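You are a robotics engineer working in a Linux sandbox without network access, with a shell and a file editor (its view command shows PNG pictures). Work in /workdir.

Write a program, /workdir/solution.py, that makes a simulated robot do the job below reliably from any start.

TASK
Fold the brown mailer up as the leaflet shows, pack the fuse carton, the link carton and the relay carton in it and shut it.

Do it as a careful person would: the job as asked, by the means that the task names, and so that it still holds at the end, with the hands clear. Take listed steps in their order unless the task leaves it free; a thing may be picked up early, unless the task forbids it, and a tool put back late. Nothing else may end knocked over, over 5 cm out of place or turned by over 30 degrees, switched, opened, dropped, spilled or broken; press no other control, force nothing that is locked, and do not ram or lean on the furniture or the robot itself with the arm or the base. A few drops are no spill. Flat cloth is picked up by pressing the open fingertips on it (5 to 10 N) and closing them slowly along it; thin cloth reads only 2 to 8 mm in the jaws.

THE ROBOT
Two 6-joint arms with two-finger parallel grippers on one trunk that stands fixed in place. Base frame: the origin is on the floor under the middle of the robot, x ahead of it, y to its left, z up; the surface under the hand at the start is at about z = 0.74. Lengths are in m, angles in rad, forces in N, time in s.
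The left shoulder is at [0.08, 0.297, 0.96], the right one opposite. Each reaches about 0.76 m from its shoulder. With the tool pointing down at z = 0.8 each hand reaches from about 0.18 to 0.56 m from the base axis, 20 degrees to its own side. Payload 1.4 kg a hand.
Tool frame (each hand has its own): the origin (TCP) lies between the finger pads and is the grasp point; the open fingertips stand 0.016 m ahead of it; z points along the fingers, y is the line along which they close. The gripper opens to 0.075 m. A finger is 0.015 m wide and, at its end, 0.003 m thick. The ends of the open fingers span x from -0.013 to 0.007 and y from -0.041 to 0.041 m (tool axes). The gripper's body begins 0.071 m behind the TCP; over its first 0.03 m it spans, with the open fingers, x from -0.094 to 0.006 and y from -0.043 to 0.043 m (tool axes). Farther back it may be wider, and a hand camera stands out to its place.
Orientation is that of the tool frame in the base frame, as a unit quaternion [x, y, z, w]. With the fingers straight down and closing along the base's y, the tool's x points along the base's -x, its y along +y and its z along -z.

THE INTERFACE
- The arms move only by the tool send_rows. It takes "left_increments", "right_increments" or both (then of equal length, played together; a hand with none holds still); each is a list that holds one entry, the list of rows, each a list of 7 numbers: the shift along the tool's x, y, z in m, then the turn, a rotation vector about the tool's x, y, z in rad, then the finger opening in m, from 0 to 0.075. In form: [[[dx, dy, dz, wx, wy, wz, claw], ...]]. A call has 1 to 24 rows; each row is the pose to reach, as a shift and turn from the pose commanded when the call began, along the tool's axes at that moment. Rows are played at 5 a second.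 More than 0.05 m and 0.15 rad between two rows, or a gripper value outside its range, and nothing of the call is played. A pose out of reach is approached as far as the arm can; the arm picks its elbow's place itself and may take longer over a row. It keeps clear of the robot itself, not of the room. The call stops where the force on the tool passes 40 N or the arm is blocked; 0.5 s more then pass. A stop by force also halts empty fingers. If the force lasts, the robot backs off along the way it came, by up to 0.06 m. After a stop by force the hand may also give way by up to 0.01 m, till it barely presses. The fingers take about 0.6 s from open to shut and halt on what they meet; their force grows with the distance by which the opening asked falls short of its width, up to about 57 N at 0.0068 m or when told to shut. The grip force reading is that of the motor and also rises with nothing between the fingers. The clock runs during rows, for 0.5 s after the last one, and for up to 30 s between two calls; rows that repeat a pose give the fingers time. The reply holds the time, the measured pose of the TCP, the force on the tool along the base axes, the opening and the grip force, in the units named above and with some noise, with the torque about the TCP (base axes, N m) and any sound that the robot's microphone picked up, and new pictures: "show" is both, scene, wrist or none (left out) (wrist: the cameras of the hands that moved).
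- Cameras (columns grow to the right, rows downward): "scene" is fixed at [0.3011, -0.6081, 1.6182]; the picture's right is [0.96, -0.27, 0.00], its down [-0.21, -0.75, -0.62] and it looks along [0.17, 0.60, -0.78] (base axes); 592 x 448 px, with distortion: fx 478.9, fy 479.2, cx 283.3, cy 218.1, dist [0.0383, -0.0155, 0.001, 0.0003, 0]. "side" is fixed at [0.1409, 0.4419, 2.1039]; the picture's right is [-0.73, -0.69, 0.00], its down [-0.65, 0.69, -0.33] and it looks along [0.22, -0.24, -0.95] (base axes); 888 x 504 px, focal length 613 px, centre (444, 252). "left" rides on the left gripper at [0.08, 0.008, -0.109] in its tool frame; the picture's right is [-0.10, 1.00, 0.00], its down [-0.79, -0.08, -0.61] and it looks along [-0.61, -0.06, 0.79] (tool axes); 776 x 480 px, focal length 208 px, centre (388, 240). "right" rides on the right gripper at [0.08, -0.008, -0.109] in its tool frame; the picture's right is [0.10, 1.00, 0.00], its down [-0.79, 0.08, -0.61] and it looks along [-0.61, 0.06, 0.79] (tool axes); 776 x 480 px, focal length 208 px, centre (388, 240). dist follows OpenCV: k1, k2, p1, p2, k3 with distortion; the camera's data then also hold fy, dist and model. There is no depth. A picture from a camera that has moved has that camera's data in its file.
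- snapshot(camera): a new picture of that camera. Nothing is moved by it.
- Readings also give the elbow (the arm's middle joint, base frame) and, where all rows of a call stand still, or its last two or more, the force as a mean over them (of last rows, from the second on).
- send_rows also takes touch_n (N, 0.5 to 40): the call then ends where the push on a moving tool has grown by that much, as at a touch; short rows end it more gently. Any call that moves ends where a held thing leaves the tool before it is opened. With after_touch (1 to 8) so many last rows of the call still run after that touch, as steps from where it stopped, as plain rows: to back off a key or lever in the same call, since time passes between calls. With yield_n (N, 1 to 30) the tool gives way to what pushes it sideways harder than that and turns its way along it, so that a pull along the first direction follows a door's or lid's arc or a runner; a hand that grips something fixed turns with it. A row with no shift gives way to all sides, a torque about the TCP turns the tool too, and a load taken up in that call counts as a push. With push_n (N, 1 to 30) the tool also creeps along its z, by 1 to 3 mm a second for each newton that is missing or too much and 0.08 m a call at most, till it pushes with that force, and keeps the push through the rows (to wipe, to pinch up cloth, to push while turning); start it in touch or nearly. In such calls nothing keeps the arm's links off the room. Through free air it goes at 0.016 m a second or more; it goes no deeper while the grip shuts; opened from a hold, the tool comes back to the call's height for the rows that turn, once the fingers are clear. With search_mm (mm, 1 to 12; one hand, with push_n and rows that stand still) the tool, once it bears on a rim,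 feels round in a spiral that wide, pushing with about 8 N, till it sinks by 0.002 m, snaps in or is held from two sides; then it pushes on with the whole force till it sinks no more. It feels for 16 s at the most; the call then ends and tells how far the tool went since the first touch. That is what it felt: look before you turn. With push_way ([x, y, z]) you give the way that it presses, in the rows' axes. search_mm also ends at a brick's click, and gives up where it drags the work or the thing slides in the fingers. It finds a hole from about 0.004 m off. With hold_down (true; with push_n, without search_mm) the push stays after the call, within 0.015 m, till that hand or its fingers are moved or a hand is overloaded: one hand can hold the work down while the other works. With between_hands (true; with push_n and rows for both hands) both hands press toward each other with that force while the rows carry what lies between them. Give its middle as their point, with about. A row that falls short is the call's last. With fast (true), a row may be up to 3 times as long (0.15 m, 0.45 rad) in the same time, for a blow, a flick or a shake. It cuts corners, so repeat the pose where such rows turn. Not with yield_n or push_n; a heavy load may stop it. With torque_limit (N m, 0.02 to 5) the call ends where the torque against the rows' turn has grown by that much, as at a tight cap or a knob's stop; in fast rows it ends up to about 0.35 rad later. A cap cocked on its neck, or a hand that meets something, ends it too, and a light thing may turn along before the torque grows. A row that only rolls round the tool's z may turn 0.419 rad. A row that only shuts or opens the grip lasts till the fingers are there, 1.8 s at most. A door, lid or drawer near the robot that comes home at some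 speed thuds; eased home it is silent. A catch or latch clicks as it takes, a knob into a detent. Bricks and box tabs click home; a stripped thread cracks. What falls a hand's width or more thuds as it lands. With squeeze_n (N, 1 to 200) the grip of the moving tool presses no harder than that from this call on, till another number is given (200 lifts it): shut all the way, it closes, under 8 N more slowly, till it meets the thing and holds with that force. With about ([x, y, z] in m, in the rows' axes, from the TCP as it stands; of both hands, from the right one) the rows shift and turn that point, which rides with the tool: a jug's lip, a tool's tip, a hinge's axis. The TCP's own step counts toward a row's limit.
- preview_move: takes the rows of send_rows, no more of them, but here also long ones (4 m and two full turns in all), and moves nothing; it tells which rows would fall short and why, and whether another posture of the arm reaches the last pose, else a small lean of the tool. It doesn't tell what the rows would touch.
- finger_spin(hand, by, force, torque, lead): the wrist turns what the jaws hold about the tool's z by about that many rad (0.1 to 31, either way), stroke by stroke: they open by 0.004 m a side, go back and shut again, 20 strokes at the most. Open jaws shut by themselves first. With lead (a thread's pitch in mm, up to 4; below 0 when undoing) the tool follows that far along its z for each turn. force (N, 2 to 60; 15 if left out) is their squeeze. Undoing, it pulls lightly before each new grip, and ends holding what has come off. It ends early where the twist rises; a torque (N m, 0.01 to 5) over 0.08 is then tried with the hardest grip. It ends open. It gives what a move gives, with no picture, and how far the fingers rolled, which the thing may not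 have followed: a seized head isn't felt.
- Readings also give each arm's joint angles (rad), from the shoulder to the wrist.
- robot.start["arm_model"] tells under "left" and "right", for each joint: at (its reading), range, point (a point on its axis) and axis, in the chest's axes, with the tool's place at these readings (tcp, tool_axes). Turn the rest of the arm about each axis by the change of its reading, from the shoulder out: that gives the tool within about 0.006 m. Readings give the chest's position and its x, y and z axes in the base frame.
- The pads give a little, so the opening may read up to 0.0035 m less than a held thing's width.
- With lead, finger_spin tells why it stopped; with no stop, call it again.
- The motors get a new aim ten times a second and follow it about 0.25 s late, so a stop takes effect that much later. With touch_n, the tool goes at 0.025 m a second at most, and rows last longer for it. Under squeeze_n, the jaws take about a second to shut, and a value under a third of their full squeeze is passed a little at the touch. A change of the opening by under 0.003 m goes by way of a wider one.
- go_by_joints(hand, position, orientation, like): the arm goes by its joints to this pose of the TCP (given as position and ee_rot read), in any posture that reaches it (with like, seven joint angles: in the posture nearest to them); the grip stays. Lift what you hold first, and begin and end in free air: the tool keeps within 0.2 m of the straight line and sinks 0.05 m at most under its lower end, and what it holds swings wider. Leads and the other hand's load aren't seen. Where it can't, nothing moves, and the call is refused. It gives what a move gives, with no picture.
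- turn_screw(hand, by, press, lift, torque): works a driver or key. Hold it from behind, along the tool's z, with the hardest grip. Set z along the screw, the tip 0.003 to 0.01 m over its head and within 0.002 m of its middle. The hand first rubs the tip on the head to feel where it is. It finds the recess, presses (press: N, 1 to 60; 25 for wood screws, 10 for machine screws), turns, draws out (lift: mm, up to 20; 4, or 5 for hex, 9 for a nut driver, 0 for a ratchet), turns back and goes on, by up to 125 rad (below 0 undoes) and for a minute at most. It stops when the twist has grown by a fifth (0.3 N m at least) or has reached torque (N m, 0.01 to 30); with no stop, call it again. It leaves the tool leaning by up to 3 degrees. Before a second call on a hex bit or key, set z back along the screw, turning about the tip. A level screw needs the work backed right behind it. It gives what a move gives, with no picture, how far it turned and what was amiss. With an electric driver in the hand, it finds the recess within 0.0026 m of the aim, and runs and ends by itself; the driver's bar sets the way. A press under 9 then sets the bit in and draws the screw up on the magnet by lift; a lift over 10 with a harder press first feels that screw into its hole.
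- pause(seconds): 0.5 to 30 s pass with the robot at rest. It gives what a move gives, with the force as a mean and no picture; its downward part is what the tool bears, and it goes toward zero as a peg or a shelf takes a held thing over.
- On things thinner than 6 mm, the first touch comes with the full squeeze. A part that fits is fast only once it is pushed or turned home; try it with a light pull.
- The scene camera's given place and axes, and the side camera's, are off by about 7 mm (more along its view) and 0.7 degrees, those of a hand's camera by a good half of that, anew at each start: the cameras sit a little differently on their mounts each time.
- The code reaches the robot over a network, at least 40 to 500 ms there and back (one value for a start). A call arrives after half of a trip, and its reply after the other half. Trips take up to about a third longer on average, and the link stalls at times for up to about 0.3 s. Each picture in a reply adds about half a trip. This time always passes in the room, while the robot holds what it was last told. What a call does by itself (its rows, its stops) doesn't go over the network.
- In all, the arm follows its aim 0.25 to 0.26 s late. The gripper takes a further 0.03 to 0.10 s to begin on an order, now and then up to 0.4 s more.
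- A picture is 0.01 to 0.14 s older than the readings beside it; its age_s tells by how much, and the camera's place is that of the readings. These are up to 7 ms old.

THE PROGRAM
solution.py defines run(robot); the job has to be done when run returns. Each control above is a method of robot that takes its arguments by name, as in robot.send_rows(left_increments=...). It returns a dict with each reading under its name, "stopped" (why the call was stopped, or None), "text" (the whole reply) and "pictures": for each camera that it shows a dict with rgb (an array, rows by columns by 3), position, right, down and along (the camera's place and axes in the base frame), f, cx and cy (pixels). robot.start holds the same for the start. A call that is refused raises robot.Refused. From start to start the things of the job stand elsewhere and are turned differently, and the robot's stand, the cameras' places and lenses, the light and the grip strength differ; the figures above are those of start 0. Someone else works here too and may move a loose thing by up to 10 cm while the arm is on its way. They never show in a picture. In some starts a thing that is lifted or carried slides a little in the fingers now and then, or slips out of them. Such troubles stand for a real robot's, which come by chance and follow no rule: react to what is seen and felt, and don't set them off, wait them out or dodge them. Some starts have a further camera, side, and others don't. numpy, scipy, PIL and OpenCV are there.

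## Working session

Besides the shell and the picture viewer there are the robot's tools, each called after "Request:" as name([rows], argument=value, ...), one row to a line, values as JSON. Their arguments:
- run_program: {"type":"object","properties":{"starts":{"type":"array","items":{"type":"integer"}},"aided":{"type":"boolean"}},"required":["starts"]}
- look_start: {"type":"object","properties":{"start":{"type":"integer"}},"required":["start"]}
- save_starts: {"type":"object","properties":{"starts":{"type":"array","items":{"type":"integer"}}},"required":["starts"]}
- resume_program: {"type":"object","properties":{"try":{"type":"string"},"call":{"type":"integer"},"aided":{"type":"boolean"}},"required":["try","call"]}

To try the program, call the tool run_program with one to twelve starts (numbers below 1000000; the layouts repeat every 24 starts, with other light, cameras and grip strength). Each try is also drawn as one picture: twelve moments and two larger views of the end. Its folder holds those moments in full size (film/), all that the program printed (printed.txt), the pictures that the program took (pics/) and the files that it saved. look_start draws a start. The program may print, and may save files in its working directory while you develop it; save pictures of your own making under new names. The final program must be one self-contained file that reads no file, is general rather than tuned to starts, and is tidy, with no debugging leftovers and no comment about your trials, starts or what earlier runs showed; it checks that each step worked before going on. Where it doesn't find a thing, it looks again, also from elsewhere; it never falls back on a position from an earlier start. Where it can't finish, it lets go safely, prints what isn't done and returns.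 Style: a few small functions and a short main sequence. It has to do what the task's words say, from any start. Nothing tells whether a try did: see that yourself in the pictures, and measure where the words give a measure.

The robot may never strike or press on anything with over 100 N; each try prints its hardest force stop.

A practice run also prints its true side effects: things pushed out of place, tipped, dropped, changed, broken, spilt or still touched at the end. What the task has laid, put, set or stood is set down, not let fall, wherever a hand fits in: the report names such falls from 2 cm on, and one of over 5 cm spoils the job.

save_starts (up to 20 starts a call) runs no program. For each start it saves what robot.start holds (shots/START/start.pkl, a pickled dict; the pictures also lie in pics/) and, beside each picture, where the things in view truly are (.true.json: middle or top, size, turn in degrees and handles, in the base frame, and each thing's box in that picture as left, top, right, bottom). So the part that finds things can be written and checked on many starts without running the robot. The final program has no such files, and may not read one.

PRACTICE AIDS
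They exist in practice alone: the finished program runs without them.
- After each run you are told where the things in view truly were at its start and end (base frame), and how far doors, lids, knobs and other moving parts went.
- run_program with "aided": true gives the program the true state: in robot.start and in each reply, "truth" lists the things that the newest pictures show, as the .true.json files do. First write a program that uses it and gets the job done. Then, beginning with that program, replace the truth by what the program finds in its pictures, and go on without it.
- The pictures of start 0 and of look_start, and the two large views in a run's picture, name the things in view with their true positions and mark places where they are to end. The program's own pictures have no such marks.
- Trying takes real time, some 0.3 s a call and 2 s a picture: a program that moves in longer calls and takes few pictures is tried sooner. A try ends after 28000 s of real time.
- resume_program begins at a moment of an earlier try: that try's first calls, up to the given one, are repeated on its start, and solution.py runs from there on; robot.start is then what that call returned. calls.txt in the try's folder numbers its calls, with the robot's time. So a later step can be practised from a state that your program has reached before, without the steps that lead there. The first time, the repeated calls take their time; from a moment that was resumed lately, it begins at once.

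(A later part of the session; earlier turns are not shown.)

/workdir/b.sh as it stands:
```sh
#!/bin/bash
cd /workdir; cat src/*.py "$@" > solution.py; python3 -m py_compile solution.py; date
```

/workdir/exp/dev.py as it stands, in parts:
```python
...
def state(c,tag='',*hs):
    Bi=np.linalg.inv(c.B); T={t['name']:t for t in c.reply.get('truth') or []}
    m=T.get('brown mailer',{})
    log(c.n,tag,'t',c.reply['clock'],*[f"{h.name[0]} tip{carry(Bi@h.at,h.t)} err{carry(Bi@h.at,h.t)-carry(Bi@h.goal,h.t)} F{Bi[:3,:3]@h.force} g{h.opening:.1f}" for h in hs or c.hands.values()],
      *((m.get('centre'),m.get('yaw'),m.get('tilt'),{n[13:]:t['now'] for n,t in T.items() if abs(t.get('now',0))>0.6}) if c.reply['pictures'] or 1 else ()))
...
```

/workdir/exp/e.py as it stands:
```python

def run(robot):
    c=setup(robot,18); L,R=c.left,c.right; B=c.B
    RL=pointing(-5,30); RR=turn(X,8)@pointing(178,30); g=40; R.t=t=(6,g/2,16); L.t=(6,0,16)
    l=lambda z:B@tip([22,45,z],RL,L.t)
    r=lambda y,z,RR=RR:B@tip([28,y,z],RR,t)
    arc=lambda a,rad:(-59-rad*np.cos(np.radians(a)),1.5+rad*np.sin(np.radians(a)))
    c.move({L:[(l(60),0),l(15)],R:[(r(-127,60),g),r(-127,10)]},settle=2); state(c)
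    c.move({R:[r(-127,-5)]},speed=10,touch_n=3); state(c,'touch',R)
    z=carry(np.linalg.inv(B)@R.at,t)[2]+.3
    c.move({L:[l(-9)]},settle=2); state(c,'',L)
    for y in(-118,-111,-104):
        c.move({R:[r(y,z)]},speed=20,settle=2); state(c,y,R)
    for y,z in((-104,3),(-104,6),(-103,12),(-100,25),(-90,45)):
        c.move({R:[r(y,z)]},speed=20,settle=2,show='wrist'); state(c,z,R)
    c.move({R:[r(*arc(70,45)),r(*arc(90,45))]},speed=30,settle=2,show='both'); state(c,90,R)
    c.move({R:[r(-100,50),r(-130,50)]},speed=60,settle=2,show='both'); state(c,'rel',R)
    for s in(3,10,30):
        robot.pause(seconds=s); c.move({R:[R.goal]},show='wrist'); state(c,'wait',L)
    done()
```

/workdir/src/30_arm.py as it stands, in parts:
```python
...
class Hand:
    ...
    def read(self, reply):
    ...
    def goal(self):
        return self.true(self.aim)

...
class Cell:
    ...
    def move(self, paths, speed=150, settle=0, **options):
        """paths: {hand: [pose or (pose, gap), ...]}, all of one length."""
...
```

Request:
run_program(starts=[18], aided=true)

```text
start 18: the program ran to its end; ended at 79 s after 20 calls; force stops 1, the hardest at 40 N; side effects: mailer is still touched; picture: runs/011_start18/film.png
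truly, at the start (base frame, m): brown mailer middle [0.409, -0.043, 0.741], turned -93.0 degrees; fuse carton middle [0.433, 0.261, 0.754], turned -68.0 degrees; brown mailer inside top [0.413, -0.043, 0.743], turned -93.0 degrees; link carton middle [0.328, -0.363, 0.752], turned -79.0 degrees; relay carton middle [0.325, 0.262, 0.755], turned -172.0 degrees; brown mailer right front ear middle [0.313, -0.165, 0.741], turned to -0.0 degrees (shut 90.0, open 0.0); brown mailer front wall middle [0.319, -0.038, 0.741], turned to 0.0 degrees (shut 90.0, open 0.0); brown mailer right outer wall middle [0.402, -0.178, 0.741], turned to -0.0 degrees (shut 90.0, open 0.0); brown mailer right wall top middle [0.4, -0.213, 0.741], turned to 0.0 degrees (shut 90.0, open 0.0); brown mailer right inner wall middle [0.398, -0.247, 0.741], turned to 0.0 degrees (shut 90.0, open 0.0); brown mailer right back ear middle [0.491, -0.174, 0.741], turned to 0.0 degrees (shut 90.0, open 0.0); brown mailer back wall middle [0.499, -0.048, 0.741], turned to -0.0 degrees (shut 90.0, open 0.0); brown mailer left front ear middle [0.326, 0.087, 0.741], turned to -0.0 degrees (shut 90.0, open 0.0); brown mailer left outer wall middle [0.416, 0.092, 0.741], turned to -0.0 degrees (shut 90.0, open 0.0); brown mailer left wall top middle [0.418, 0.126, 0.741], turned to 0.0 degrees (shut 90.0, open 0.0); brown mailer left back ear middle [0.504, 0.078, 0.741], turned to 0.0 degrees (shut 90.0, open 0.0)
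truly, at the end (base frame, m): brown mailer middle [0.418, -0.044, 0.741], turned -92.0 degrees; fuse carton middle [0.433, 0.261, 0.754], turned -68.0 degrees; brown mailer inside top [0.422, -0.044, 0.743], turned -92.0 degrees; link carton middle [0.328, -0.363, 0.752], turned -79.0 degrees; relay carton middle [0.325, 0.262, 0.755], turned -172.0 degrees; brown mailer back wall middle [0.509, -0.048, 0.741], turned to 0.0 degrees (shut 90.0, open 0.0); brown mailer front wall middle [0.328, -0.041, 0.742], turned to 1.0 degrees (shut 90.0, open 0.0); brown mailer right front ear middle [0.324, -0.167, 0.742], turned to -0.0 degrees (shut 90.0, open 0.0); brown mailer right back ear middle [0.502, -0.174, 0.742], turned to 0.0 degrees (shut 90.0, open 0.0); brown mailer right outer wall middle [0.413, -0.179, 0.741], turned to 0.0 degrees (shut 90.0, open 0.0); brown mailer lid middle [0.598, -0.052, 0.741], turned to -0.0 degrees (shut 90.0, open 0.0); brown mailer left back ear middle [0.513, 0.078, 0.742], turned to 0.0 degrees (shut 90.0, open 0.0); brown mailer left outer wall middle [0.424, 0.091, 0.741], turned to 0.0 degrees (shut 90.0, open 0.0); brown mailer right wall top middle [0.411, -0.214, 0.741], turned to -0.0 degrees (shut 90.0, open 0.0); brown mailer left front ear middle [0.334, 0.085, 0.742], turned to -0.0 degrees (shut 90.0, open 0.0); brown mailer right lid wing middle [0.594, -0.167, 0.742], turned to 0.0 degrees (shut 90.0, open 0.0)
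truly, parts that move: brown mailer right front ear turns from 90 (shut) to 0 (open) degrees: -0 at the start, -0 to -0 on the way, -0 at the end; brown mailer front wall turns from 90 (shut) to 0 (open) degrees: 0 at the start, 0 to 1.1 on the way, 1 at the end; brown mailer right outer wall turns from 90 (shut) to 0 (open) degrees: -0 at the start, -0 to -0 on the way, 0 at the end; brown mailer right wall top turns from 90 (shut) to 0 (open) degrees: 0 at the start, 0 to 0 on the way, -0 at the end; brown mailer right inner wall turns from 90 (shut) to 0 (open) degrees: 0 at the start, 0 to 0 on the way, 0 at the end; brown mailer right back ear turns from 90 (shut) to 0 (open) degrees: 0 at the start, 0 to 0 on the way, 0 at the end; brown mailer back wall turns from 90 (shut) to 0 (open) degrees: -0 at the start, -0 to 0.3 on the way, 0 at the end; brown mailer left front ear turns from 90 (shut) to 0 (open) degrees: -0 at the start, -0 to -0 on the way, -0 at the end
```

```bash
cd /workdir; cat $(ls -d runs/* | tail -1)/log.txt
```

```text
2  t 6.5 l tip[20.3 44.6 15.7] err[-1.7 -0.4  0.7] F[-0.  -1.2  0.5] g0.1 r tip[  26.9 -127.2   10.5] err[-1.1 -0.2  0.5] F[-0.4 -0.3  0.8] g40.1 [0.409, -0.043, 0.741] -93.0 0 {}
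  # 3 {'stopped in row 7 (right hand)': "the force on the tool changed by as much as was asked; the commanded pose now lies on the row's line, as far along as the tool got"}
3 touch t 8.8 r tip[  27.3 -127.5    0.2] err[-0.7 -0.5  0.1] F[-0.2  0.6  1.9] g40.1 [0.409, -0.043, 0.741] -93.0 0 {}
  # 4 {'stops so far': '1, the hardest at 40 N', 'stopped in row 3 (left hand)': 'the force on the tool passed its limit at 40 N (the readings are from after the stop); the commanded pose is now the measured one'}
4  t 9.9 l tip[19.3 43.9  3.4] err[-2.8 -1.2 -0.7] F[-3.5 -7.1  2.3] g0.1 [0.409, -0.043, 0.741] -93.0 0 {}
  # 5 {'stops so far': '1, the hardest at 40 N'}
5 -118 t 11.7 r tip[  27.1 -119.3    1.4] err[-0.9 -1.3  0.9] F[-0.5 -1.3  0.5] g40.1 [0.41, -0.043, 0.742] -93.0 0 {}
  # 6 {'stops so far': '1, the hardest at 40 N'}
6 -111 t 13.3 r tip[  27.3 -113.9    0.1] err[-0.7 -2.9 -0.4] F[ 0.5 -0.7  1. ] g40.1 [0.415, -0.044, 0.742] -93.0 0 {}
  # 7 {'stops so far': '1, the hardest at 40 N'}
7 -104 t 14.9 r tip[  28.  -111.8    0.1] err[ 0.  -7.8 -0.4] F[ 1.7 -3.7  2.8] g40.2 [0.416, -0.044, 0.742] -92.0 0 {}
  # 8 {'stops so far': '1, the hardest at 40 N'}
8 3 t 16.2 r tip[  27.9 -110.1    1. ] err[-0.1 -6.1 -2. ] F[-0.5 -1.6 -1.2] g40.2 [0.418, -0.044, 0.742] -92.0 0 {}
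  # 9 {'stops so far': '1, the hardest at 40 N'}
9 6 t 17.8 r tip[  27.9 -110.3    3.2] err[-0.1 -6.3 -2.8] F[-0.3 -1.8 -1.1] g40.2 [0.418, -0.044, 0.742] -92.0 0 {'front wall': 1.1}
  # 10 {'stops so far': '1, the hardest at 40 N'}
10 12 t 19.5 r tip[  26.5 -103.9   11.1] err[-1.5 -0.9 -0.9] F[-0.6  0.1 -1.3] g40.1 [0.418, -0.044, 0.742] -92.0 0 {'front wall': 1.1}
  # 11 {'stops so far': '1, the hardest at 40 N'}
11 25 t 21.6 r tip[  27.7 -100.5   24.8] err[-0.3 -0.5 -0.2] F[ 0.2  0.8 -0.7] g40.1 [0.418, -0.044, 0.741] -92.0 0 {'front wall': 1.1}
  # 12 {'stops so far': '1, the hardest at 40 N'}
12 45 t 24.1 r tip[ 28.  -88.9  44.4] err[-0.   1.1 -0.6] F[-0.8 -0.9 -1.2] g40.1 [0.418, -0.044, 0.741] -92.0 0 {'front wall': 1.1}
  # 13 {'stops so far': '1, the hardest at 40 N'}
13 90 t 26.6 r tip[ 27.3 -58.8  47.6] err[-0.7  0.2  1.1] F[ 0.7 -1.7  0.5] g40.1 [0.418, -0.044, 0.741] -92.0 0 {'front wall': 1.1}
  # 14 {'stops so far': '1, the hardest at 40 N'}
14 rel t 29.5 r tip[  27.2 -129.8   49.4] err[-0.8  0.2 -0.6] F[-0.8  0.9 -0.7] g40.1 [0.418, -0.044, 0.741] -92.0 0 {'front wall': 1.1}
  # 15 {'stops so far': '1, the hardest at 40 N'}
15 wait t 34.5 l tip[20.4 44.9  3.6] err[-1.7 -0.2 -0.5] F[ 0.3 -0.4  1.1] g0.1 [0.418, -0.044, 0.741] -92.0 0 {'front wall': 1.1}
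  # 16 {'stops so far': '1, the hardest at 40 N'}
16 wait t 46.4 l tip[20.4 44.9  3.6] err[-1.7 -0.2 -0.5] F[0.5 0.3 1.6] g0.1 [0.418, -0.044, 0.741] -92.0 0 {'front wall': 1.0}
  # 17 {'stops so far': '1, the hardest at 40 N'}
17 wait t 78.3 l tip[20.5 44.9  3.6] err[-1.6 -0.2 -0.5] F[-0.5 -0.7  0.9] g0.1 [0.418, -0.044, 0.741] -92.0 0 {'front wall': 1.0}
```

```bash
cd /workdir; python3 - <<'E'
s=open('exp/e.py').read()
a="    c.move({L:[l(-9)]},settle=2); state(c,'',L)\n"
s=s.replace(a,"    c.move({L:[l(5)]},speed=30); c.move({L:[l(5)]},settle=8,push_n=18,push_way=(-L.goal[2,:3]).tolist(),hold_down=True); state(c,'',L)\n")
open('exp/e.py','w').write(s)
s=open('exp/dev.py').read()
s=s.replace("STD={","STD={'stops so far',")
open('exp/dev.py','w').write(s)
E
./b.sh exp/dev.py exp/e.py
```

```text
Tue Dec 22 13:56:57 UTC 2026
```

Request:
run_program(starts=[18], aided=true)

```text
start 18: the program ran to its end; ended at 81 s after 21 calls; force stops 0; side effects: mailer is still touched; picture: runs/012_start18/film.png
truly, at the start (base frame, m): brown mailer middle [0.409, -0.043, 0.741], turned -93.0 degrees; fuse carton middle [0.433, 0.261, 0.754], turned -68.0 degrees; brown mailer inside top [0.413, -0.043, 0.743], turned -93.0 degrees; link carton middle [0.328, -0.363, 0.752], turned -79.0 degrees; relay carton middle [0.325, 0.262, 0.755], turned -172.0 degrees; brown mailer right front ear middle [0.313, -0.165, 0.741], turned to -0.0 degrees (shut 90.0, open 0.0); brown mailer front wall middle [0.319, -0.038, 0.741], turned to 0.0 degrees (shut 90.0, open 0.0); brown mailer right outer wall middle [0.402, -0.178, 0.741], turned to -0.0 degrees (shut 90.0, open 0.0); brown mailer right wall top middle [0.4, -0.213, 0.741], turned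 to 0.0 degrees (shut 90.0, open 0.0); brown mailer right inner wall middle [0.398, -0.247, 0.741], turned to 0.0 degrees (shut 90.0, open 0.0); brown mailer right back ear middle [0.491, -0.174, 0.741], turned to 0.0 degrees (shut 90.0, open 0.0); brown mailer back wall middle [0.499, -0.048, 0.741], turned to -0.0 degrees (shut 90.0, open 0.0); brown mailer left front ear middle [0.326, 0.087, 0.741], turned to -0.0 degrees (shut 90.0, open 0.0); brown mailer left outer wall middle [0.416, 0.092, 0.741], turned to -0.0 degrees (shut 90.0, open 0.0); brown mailer left wall top middle [0.418, 0.126, 0.741], turned to 0.0 degrees (shut 90.0, open 0.0); brown mailer left back ear middle [0.504, 0.078, 0.741], turned to 0.0 degrees (shut 90.0, open 0.0)
truly, at the end (base frame, m): brown mailer middle [0.409, -0.045, 0.741], turned -93.0 degrees; fuse carton middle [0.433, 0.261, 0.754], turned -68.0 degrees; brown mailer inside top [0.413, -0.045, 0.743], turned -93.0 degrees; link carton middle [0.328, -0.363, 0.752], turned -79.0 degrees; relay carton middle [0.325, 0.262, 0.755], turned -172.0 degrees; brown mailer back wall middle [0.5, -0.05, 0.741], turned to 0.0 degrees (shut 90.0, open 0.0); brown mailer front wall middle [0.319, -0.04, 0.742], turned to 0.7 degrees (shut 90.0, open 0.0); brown mailer right front ear middle [0.314, -0.166, 0.742], turned to -0.0 degrees (shut 90.0, open 0.0); brown mailer right back ear middle [0.492, -0.176, 0.741], turned to 0.0 degrees (shut 90.0, open 0.0); brown mailer right outer wall middle [0.403, -0.18, 0.741], turned to 0.0 degrees (shut 90.0, open 0.0); brown mailer lid middle [0.589, -0.054, 0.742], turned to -0.0 degrees (shut 90.0, open 0.0); brown mailer left back ear middle [0.505, 0.077, 0.742], turned to 0.0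 degrees (shut 90.0, open 0.0); brown mailer left outer wall middle [0.416, 0.09, 0.742], turned to 0.0 degrees (shut 90.0, open 0.0); brown mailer right wall top middle [0.401, -0.215, 0.742], turned to -0.0 degrees (shut 90.0, open 0.0); brown mailer right lid wing middle [0.584, -0.169, 0.741], turned to 0.0 degrees (shut 90.0, open 0.0); brown mailer left front ear middle [0.327, 0.086, 0.742], turned to -0.0 degrees (shut 90.0, open 0.0)
truly, parts that move: brown mailer right front ear turns from 90 (shut) to 0 (open) degrees: -0 at the start, -0 to -0 on the way, -0 at the end; brown mailer front wall turns from 90 (shut) to 0 (open) degrees: 0 at the start, 0 to 2.6 on the way, 0.7 at the end; brown mailer right outer wall turns from 90 (shut) to 0 (open) degrees: -0 at the start, -0 to -0 on the way, 0 at the end; brown mailer right wall top turns from 90 (shut) to 0 (open) degrees: 0 at the start, 0 to 0 on the way, -0 at the end; brown mailer right inner wall turns from 90 (shut) to 0 (open) degrees: 0 at the start, 0 to 0 on the way, 0 at the end; brown mailer right back ear turns from 90 (shut) to 0 (open) degrees: 0 at the start, 0 to 0 on the way, 0 at the end; brown mailer back wall turns from 90 (shut) to 0 (open) degrees: -0 at the start, -0 to -0 on the way, 0 at the end; brown mailer left front ear turns from 90 (shut) to 0 (open) degrees: -0 at the start, -0 to -0 on the way, -0 at the end
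```

```bash
cd /workdir; cat $(ls -d runs/* | tail -1)/log.txt
```

```text
2  t 6.5 l tip[20.2 44.8 16.1] err[-1.8 -0.2  1.1] F[ 0.6 -0.2  0.5] g0.1 r tip[  27.3 -127.    10.3] err[-0.7 -0.   0.3] F[ 1.7 -0.7  1.2] g40.1 [0.409, -0.043, 0.741] -93.0 0 {}
  # 3 {'stopped in row 7 (right hand)': "the force on the tool changed by as much as was asked; the commanded pose now lies on the row's line, as far along as the tool got"}
3 touch t 8.8 r tip[  28.1 -127.1    0.1] err[ 0.1 -0.1 -0.1] F[-0.3  0.6  2.8] g40.1 [0.409, -0.043, 0.741] -93.0 0 {}
5  t 12.6 l tip[20.3 41.3  0. ] err[-1.7 -3.7 -5. ] F[-3.1  0.4 19.1] g0.1 [0.409, -0.043, 0.741] -93.0 0 {}
6 -118 t 14.3 r tip[  27.4 -119.9    0.9] err[-0.6 -1.9  0.6] F[ 0.6 -3.   0.1] g40.1 [0.409, -0.043, 0.741] -93.0 0 {}
7 -111 t 15.9 r tip[  27.7 -119.1   -0.1] err[-0.4 -8.1 -0.4] F[ 1.2 -3.1  2. ] g40.2 [0.409, -0.043, 0.741] -93.0 0 {}
8 -104 t 17.5 r tip[  27.7 -118.    -0.4] err[ -0.3 -14.   -0.8] F[ 1.4 -5.8  4.2] g40.6 [0.409, -0.043, 0.741] -93.0 0 {}
9 3 t 18.9 r tip[  27.6 -118.     0.3] err[ -0.4 -14.   -2.7] F[ 0.3 -3.9 -1.3] g40.3 [0.409, -0.043, 0.741] -93.0 0 {}
10 6 t 20.5 r tip[  28.  -117.5    3.4] err[ -0.  -13.5  -2.6] F[-0.5 -3.9 -2.1] g40.6 [0.409, -0.044, 0.741] -93.0 0 {'front wall': 2.6}
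11 12 t 22.2 r tip[  28.5 -106.6   10.4] err[ 0.5 -3.6 -1.6] F[-0.7 -0.2 -2.3] g40.3 [0.409, -0.044, 0.741] -93.0 0 {'front wall': 0.8}
12 25 t 24.4 r tip[  26.7 -101.4   24.4] err[-1.3 -1.4 -0.6] F[ 0.6 -0.1 -0.7] g40.3 [0.409, -0.044, 0.741] -93.0 0 {'front wall': 0.8}
13 45 t 26.9 r tip[ 28.  -89.3  44.5] err[ 0.   0.7 -0.5] F[-0.1 -0.2 -0.9] g40.3 [0.409, -0.044, 0.741] -93.0 0 {'front wall': 0.8}
14 90 t 29.4 r tip[ 26.7 -59.1  47.8] err[-1.3 -0.1  1.3] F[ 1.9 -1.7 -0.1] g40.3 [0.409, -0.044, 0.741] -93.0 0 {'front wall': 0.8}
15 rel t 32.3 r tip[  27.1 -129.7   49.2] err[-0.9  0.3 -0.8] F[-0.7  1.6 -0.5] g40.3 [0.409, -0.044, 0.741] -93.0 0 {'front wall': 0.8}
16 wait t 37.3 l tip[20.9 42.  -0.2] err[-1.  -3.  -5.2] F[-5.  -1.4 19.2] g0.1 [0.409, -0.044, 0.741] -93.0 0 {'front wall': 0.8}
17 wait t 49.2 l tip[21.1 42.1 -0.2] err[-0.8 -2.9 -5.2] F[-3.9 -1.  19.1] g0.1 [0.409, -0.044, 0.741] -93.0 0 {'front wall': 0.8}
18 wait t 81.0 l tip[21.8 42.1 -0. ] err[-0.2 -2.9 -5.1] F[-3.9 -2.1 18.7] g0.1 [0.409, -0.045, 0.741] -93.0 0 {'front wall': 0.7}
```

```bash
cd /workdir && cat b.sh && cat src/10_kin.py src/20_model.py src/30_arm.py
```

```text
#!/bin/bash
cd /workdir; cat src/*.py "$@" > solution.py; python3 -m py_compile solution.py; date
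import cv2
import numpy as np
from scipy.optimize import least_squares
from scipy.spatial.transform import Rotation

TABLE = 740.0
X, Y, Z = np.eye(3)


def turn(axis, degrees):
    return cv2.Rodrigues(np.radians(degrees) * np.asarray(axis, float))[0]


def pose(place=(0, 0, 0), axes=np.eye(3)):
    result = np.eye(4)
    result[:3, :3], result[:3, 3] = axes, place
    return result


def hinge(point, axis, degrees):
    axes = turn(axis, degrees)
    return pose(point - axes @ point, axes)


def carry(frame, points):
    return np.asarray(points, float) @ frame[:3, :3].T + frame[:3, 3]


def nudge(six):
    return pose(six[:3], cv2.Rodrigues(np.asarray(six[3:], float))[0])


def offset(start, end):
    """Shift and rotation vector from one pose to another, in the axes of the first."""
    step = np.linalg.inv(start) @ end
    return np.r_[step[:3, 3], Rotation.from_matrix(step[:3, :3]).as_rotvec()]


class Chain:
    """Kinematics of one arm."""

    def __init__(self, model, chest):
        self.used = [i for i, (low, high) in enumerate(model["range"]) if high > low]
        self.home = np.array(model["at"])[self.used]
        self.limits = np.array(model["range"])[self.used]
        self.points = 1000 * (np.array(model["point"])[self.used] + chest)
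        axes = np.array(model["axis"])[self.used]
        self.axes = axes / np.linalg.norm(axes, axis=1)[:, None]
        self.tool = pose(1000 * (np.array(model["tcp"]) + chest),
                         Rotation.from_matrix(np.transpose(model["tool_axes"])).as_matrix())

    def links(self, joints):
        frame, frames = np.eye(4), []
        for point, axis, angle in zip(self.points, self.axes, np.degrees(joints - self.home)):
            frame = frame @ hinge(point, axis, angle)
            frames.append(frame)
        return np.array(frames)

    def forward(self, joints):
        """The tool's pose and its Jacobian."""
        frames = self.links(joints)
        tool = frames[-1] @ self.tool
        axes = np.einsum("nij,nj->ni", frames[:, :3, :3], self.axes)
        points = np.einsum("nij,nj->ni", frames[:, :3, :3], self.points) + frames[:, :3, 3]
        return tool, np.c_[np.cross(axes, tool[:3, 3] - points), axes].T

    def inverse(self, goal, joints, bend=lambda joints: joints):
        """Joint angles for a pose of the tool, or None where it is out of reach."""
        for _ in range(40):
            tool, jacobian = self.forward(bend(joints))
            miss = (offset(tool, goal).reshape(2, 3) @ tool[:3, :3].T).ravel()
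            if np.abs(miss[:3]).max() < 0.02 and np.abs(miss[3:]).max() < 2e-4:
                return joints
            step = np.linalg.lstsq(jacobian, miss, rcond=1e-7)[0]
            joints = np.clip(joints + step * min(1, 0.4 / np.abs(step).max()), *self.limits.T)
        return None


def pointing(heading, tilt, roll=0):
    """Tool axes: the fingers lean from straight down by tilt toward heading, then roll."""
    return turn(Z, heading) @ turn(Y, 180 - tilt) @ turn(Z, -roll)


# The blank as it lies flat, in mm: x to the right, y toward the lid, z up from the table.
CARD = 3.0


def both_halves(half):
    return half + [(-x, y) for x, y in half[::-1]]


def blank_panels():
    """name: (parent, point on the crease, axis of the crease, outline)"""
    ear = [(100, 62), (151, 62), (154.5, 66), (154.5, 104), (130, 117.5), (100, 120)]
    panels = {
        "floor": (None, (0, 0), X, both_halves([(103.4, -59), (103.4, 59)])),
        "front": ("floor", (0, -59), -X, both_halves(
            [(4, -112), (8, -115), (10, -121.7), (100, -121.7), (100, -59)])),
        "back": ("floor", (0, 59), X, both_halves([(100, 59), (100, 121.8)])),
        "lid": ("back", (0, 121.8), X, both_halves([(92, 121.8), (92, 236.2)])),
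        "tuck": ("lid", (0, 236.2), X, both_halves(
            [(87.3, 236.2), (87.3, 271), (84.4, 282), (76, 290.4), (65, 293.3)])),
    }
    for side in (1, -1):
        for name, parent, crease, outline in [
            ("front ear", "front", 100, [(x, -y) for x, y in ear[::-1]]),
            ("back ear", "back", 100, ear),
            ("outer", "floor", 103.4, [(103.4, -60), (166.4, -60), (166.4, 60), (103.4, 60)]),
            ("rim", ("outer", side), 166.4, [(166.4, -56), (173.2, -56), (173.2, 56), (166.4, 56)]),
            ("inner", ("rim", side), 173.2, [(173.2, -56), (233.5, -53), (233.5, 53), (173.2, 56)]),
            ("wing", "lid", 92, [(92, 124), (102, 126), (115, 133), (130, 148), (146, 172),
                                 (146, 211), (92, 229.5)]),
        ]:
            panels[name, side] = (parent, (side * crease, 0), -side * Y,
                                  [(side * x, y) for x, y in outline[::side]])
    return {name: (parent, np.r_[point, CARD / 2], axis, np.array(outline, float))
            for name, (parent, point, axis, outline) in panels.items()}


PANELS = blank_panels()


def panel_frames(angles):
    frames = {None: np.eye(4)}
    for name, (parent, point, axis, _) in PANELS.items():
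        frames[name] = frames[parent] @ hinge(point, axis, angles.get(name, 0))
    return frames


HAND_WEIGHT_AT = np.array([-35, 0, -85])
SAG = np.array([0, 1, 3.2, 3.1, 13, 7.5]) * 1e-5  # rad for each mm of lever


class Trouble(Exception):
    """A step did not work."""


class Hand:
    """One arm. Poses are true ones in mm; bias holds by how much its joints are misread."""

    def __init__(self, name, start):
        self.name, self.side = name, 1 if name == "right" else -1
        self.chain = Chain(start["arm_model"][name], np.array(start["chest position"]))
        self.bias, self.base = np.zeros(6), np.eye(4)
        self.gap = 1000 * start[name + "_finger_gap"]
        self.read(start)
        self.aim = self.joints

    def read(self, reply):
        joints = np.array(reply[self.name + "_joint angles"])[self.chain.used]
        told = pose(1000 * np.array(reply[self.name + "_position"]),
                    Rotation.from_quat(reply[self.name + "_ee_rot"]).as_matrix())
        exact = self.chain.inverse(told, joints)
        self.joints = joints if exact is None else exact
        self.force = np.array(reply[self.name + "_ft_force"])
        self.opening = 1000 * reply[self.name + "_finger_gap"]

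    def bend(self, joints):
        """The true joint angles: misread by a bias, and sagging under the hand's weight."""
        tool, jacobian = self.chain.forward(joints)
        lever = jacobian[2] + np.cross(jacobian[3:].T, tool[:3, :3] @ HAND_WEIGHT_AT)[:, 2]
        return joints + self.bias - SAG * lever

    def true(self, joints):
        return self.base @ self.chain.forward(self.bend(joints))[0]

    @property
    def at(self):
        return self.true(self.joints)

    @property
    def goal(self):
        return self.true(self.aim)

    def solve(self, goal, near):
        return self.chain.inverse(np.linalg.inv(self.base) @ goal, near, self.bend)

    def reached(self, rows):
        """Where on its rows a call has been stopped: that is the new commanded pose."""
        way = np.array([np.r_[row] for row in [(self.aim, self.gap)] + rows])
        way = np.concatenate([np.linspace(a, b, 12) for a, b in zip(way, way[1:])])
        now = self.chain.forward(self.joints)[0]
        misses = [offset(now, self.chain.forward(row[:6])[0]) * [1, 1, 1, 20, 20, 20] for row in way]
        best = way[np.argmin(np.linalg.norm(misses, axis=1))]
        return best[:6], best[6]


def between(start, end, share):
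    return start @ nudge(share * offset(start, end))


class Cell:
    def __init__(self, robot):
        self.robot, self.reply = robot, robot.start
        self.left, self.right = Hand("left", robot.start), Hand("right", robot.start)
        self.hands = {-1: self.left, 1: self.right}

    def take(self, reply):
        self.reply = reply
        for hand in self.hands.values():
            hand.read(reply)

    def move(self, paths, speed=150, settle=0, **options):
        """paths: {hand: [pose or (pose, gap), ...]}, all of one length."""
        rows = {hand: [] for hand in paths}
        last = {hand: (hand.goal, hand.gap) for hand in paths}
        for step in zip(*paths.values()):
            step = {hand: s if isinstance(s, tuple) else (s, last[hand][1]) for hand, s in zip(paths, step)}
            spans = np.array([offset(last[hand][0], step[hand][0]) for hand in paths]).reshape(-1, 2, 3)
            shift, angle = np.linalg.norm(spans, axis=2).max(0)
            count = int(max(shift / (0.2 * speed), angle / 0.13)) + 1
            for hand in paths:
                for share in np.arange(1, count + 1) / count:
                    goal = between(last[hand][0], step[hand][0], share)
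                    joints = hand.solve(goal, rows[hand][-1][0] if rows[hand] else hand.aim)
                    if joints is None:
                        raise Trouble(f"the {hand.name} hand cannot reach {goal[:3, 3].round()} {goal[:3,2].round(2)}")
                    rows[hand].append((joints, last[hand][1] + share * (step[hand][1] - last[hand][1])))
            last = step
        rows = {hand: part + part[-1:] * settle for hand, part in rows.items()}
        for first in range(0, len(next(iter(rows.values()))), 24):
            if not self.send({hand: part[first:first + 24] for hand, part in rows.items()}, options):
                return False
        return True

    def send(self, rows, options):
        increments = {}
        for hand, part in rows.items():
            start = hand.chain.forward(hand.aim)[0]
            increments[hand.name + "_increments"] = [[
                (np.r_[offset(start, hand.chain.forward(joints)[0]), np.clip(gap, 0, 75)]
                 / [1000, 1000, 1000, 1, 1, 1, 1000]).tolist() for joints, gap in part]]
        self.take(self.robot.send_rows(**increments, **options))
        whole = not self.reply["stopped"] and "out of reach" not in self.reply["text"]
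        for hand, part in rows.items():
            hand.aim, hand.gap = part[-1] if whole else hand.reached(part)
        return whole
```

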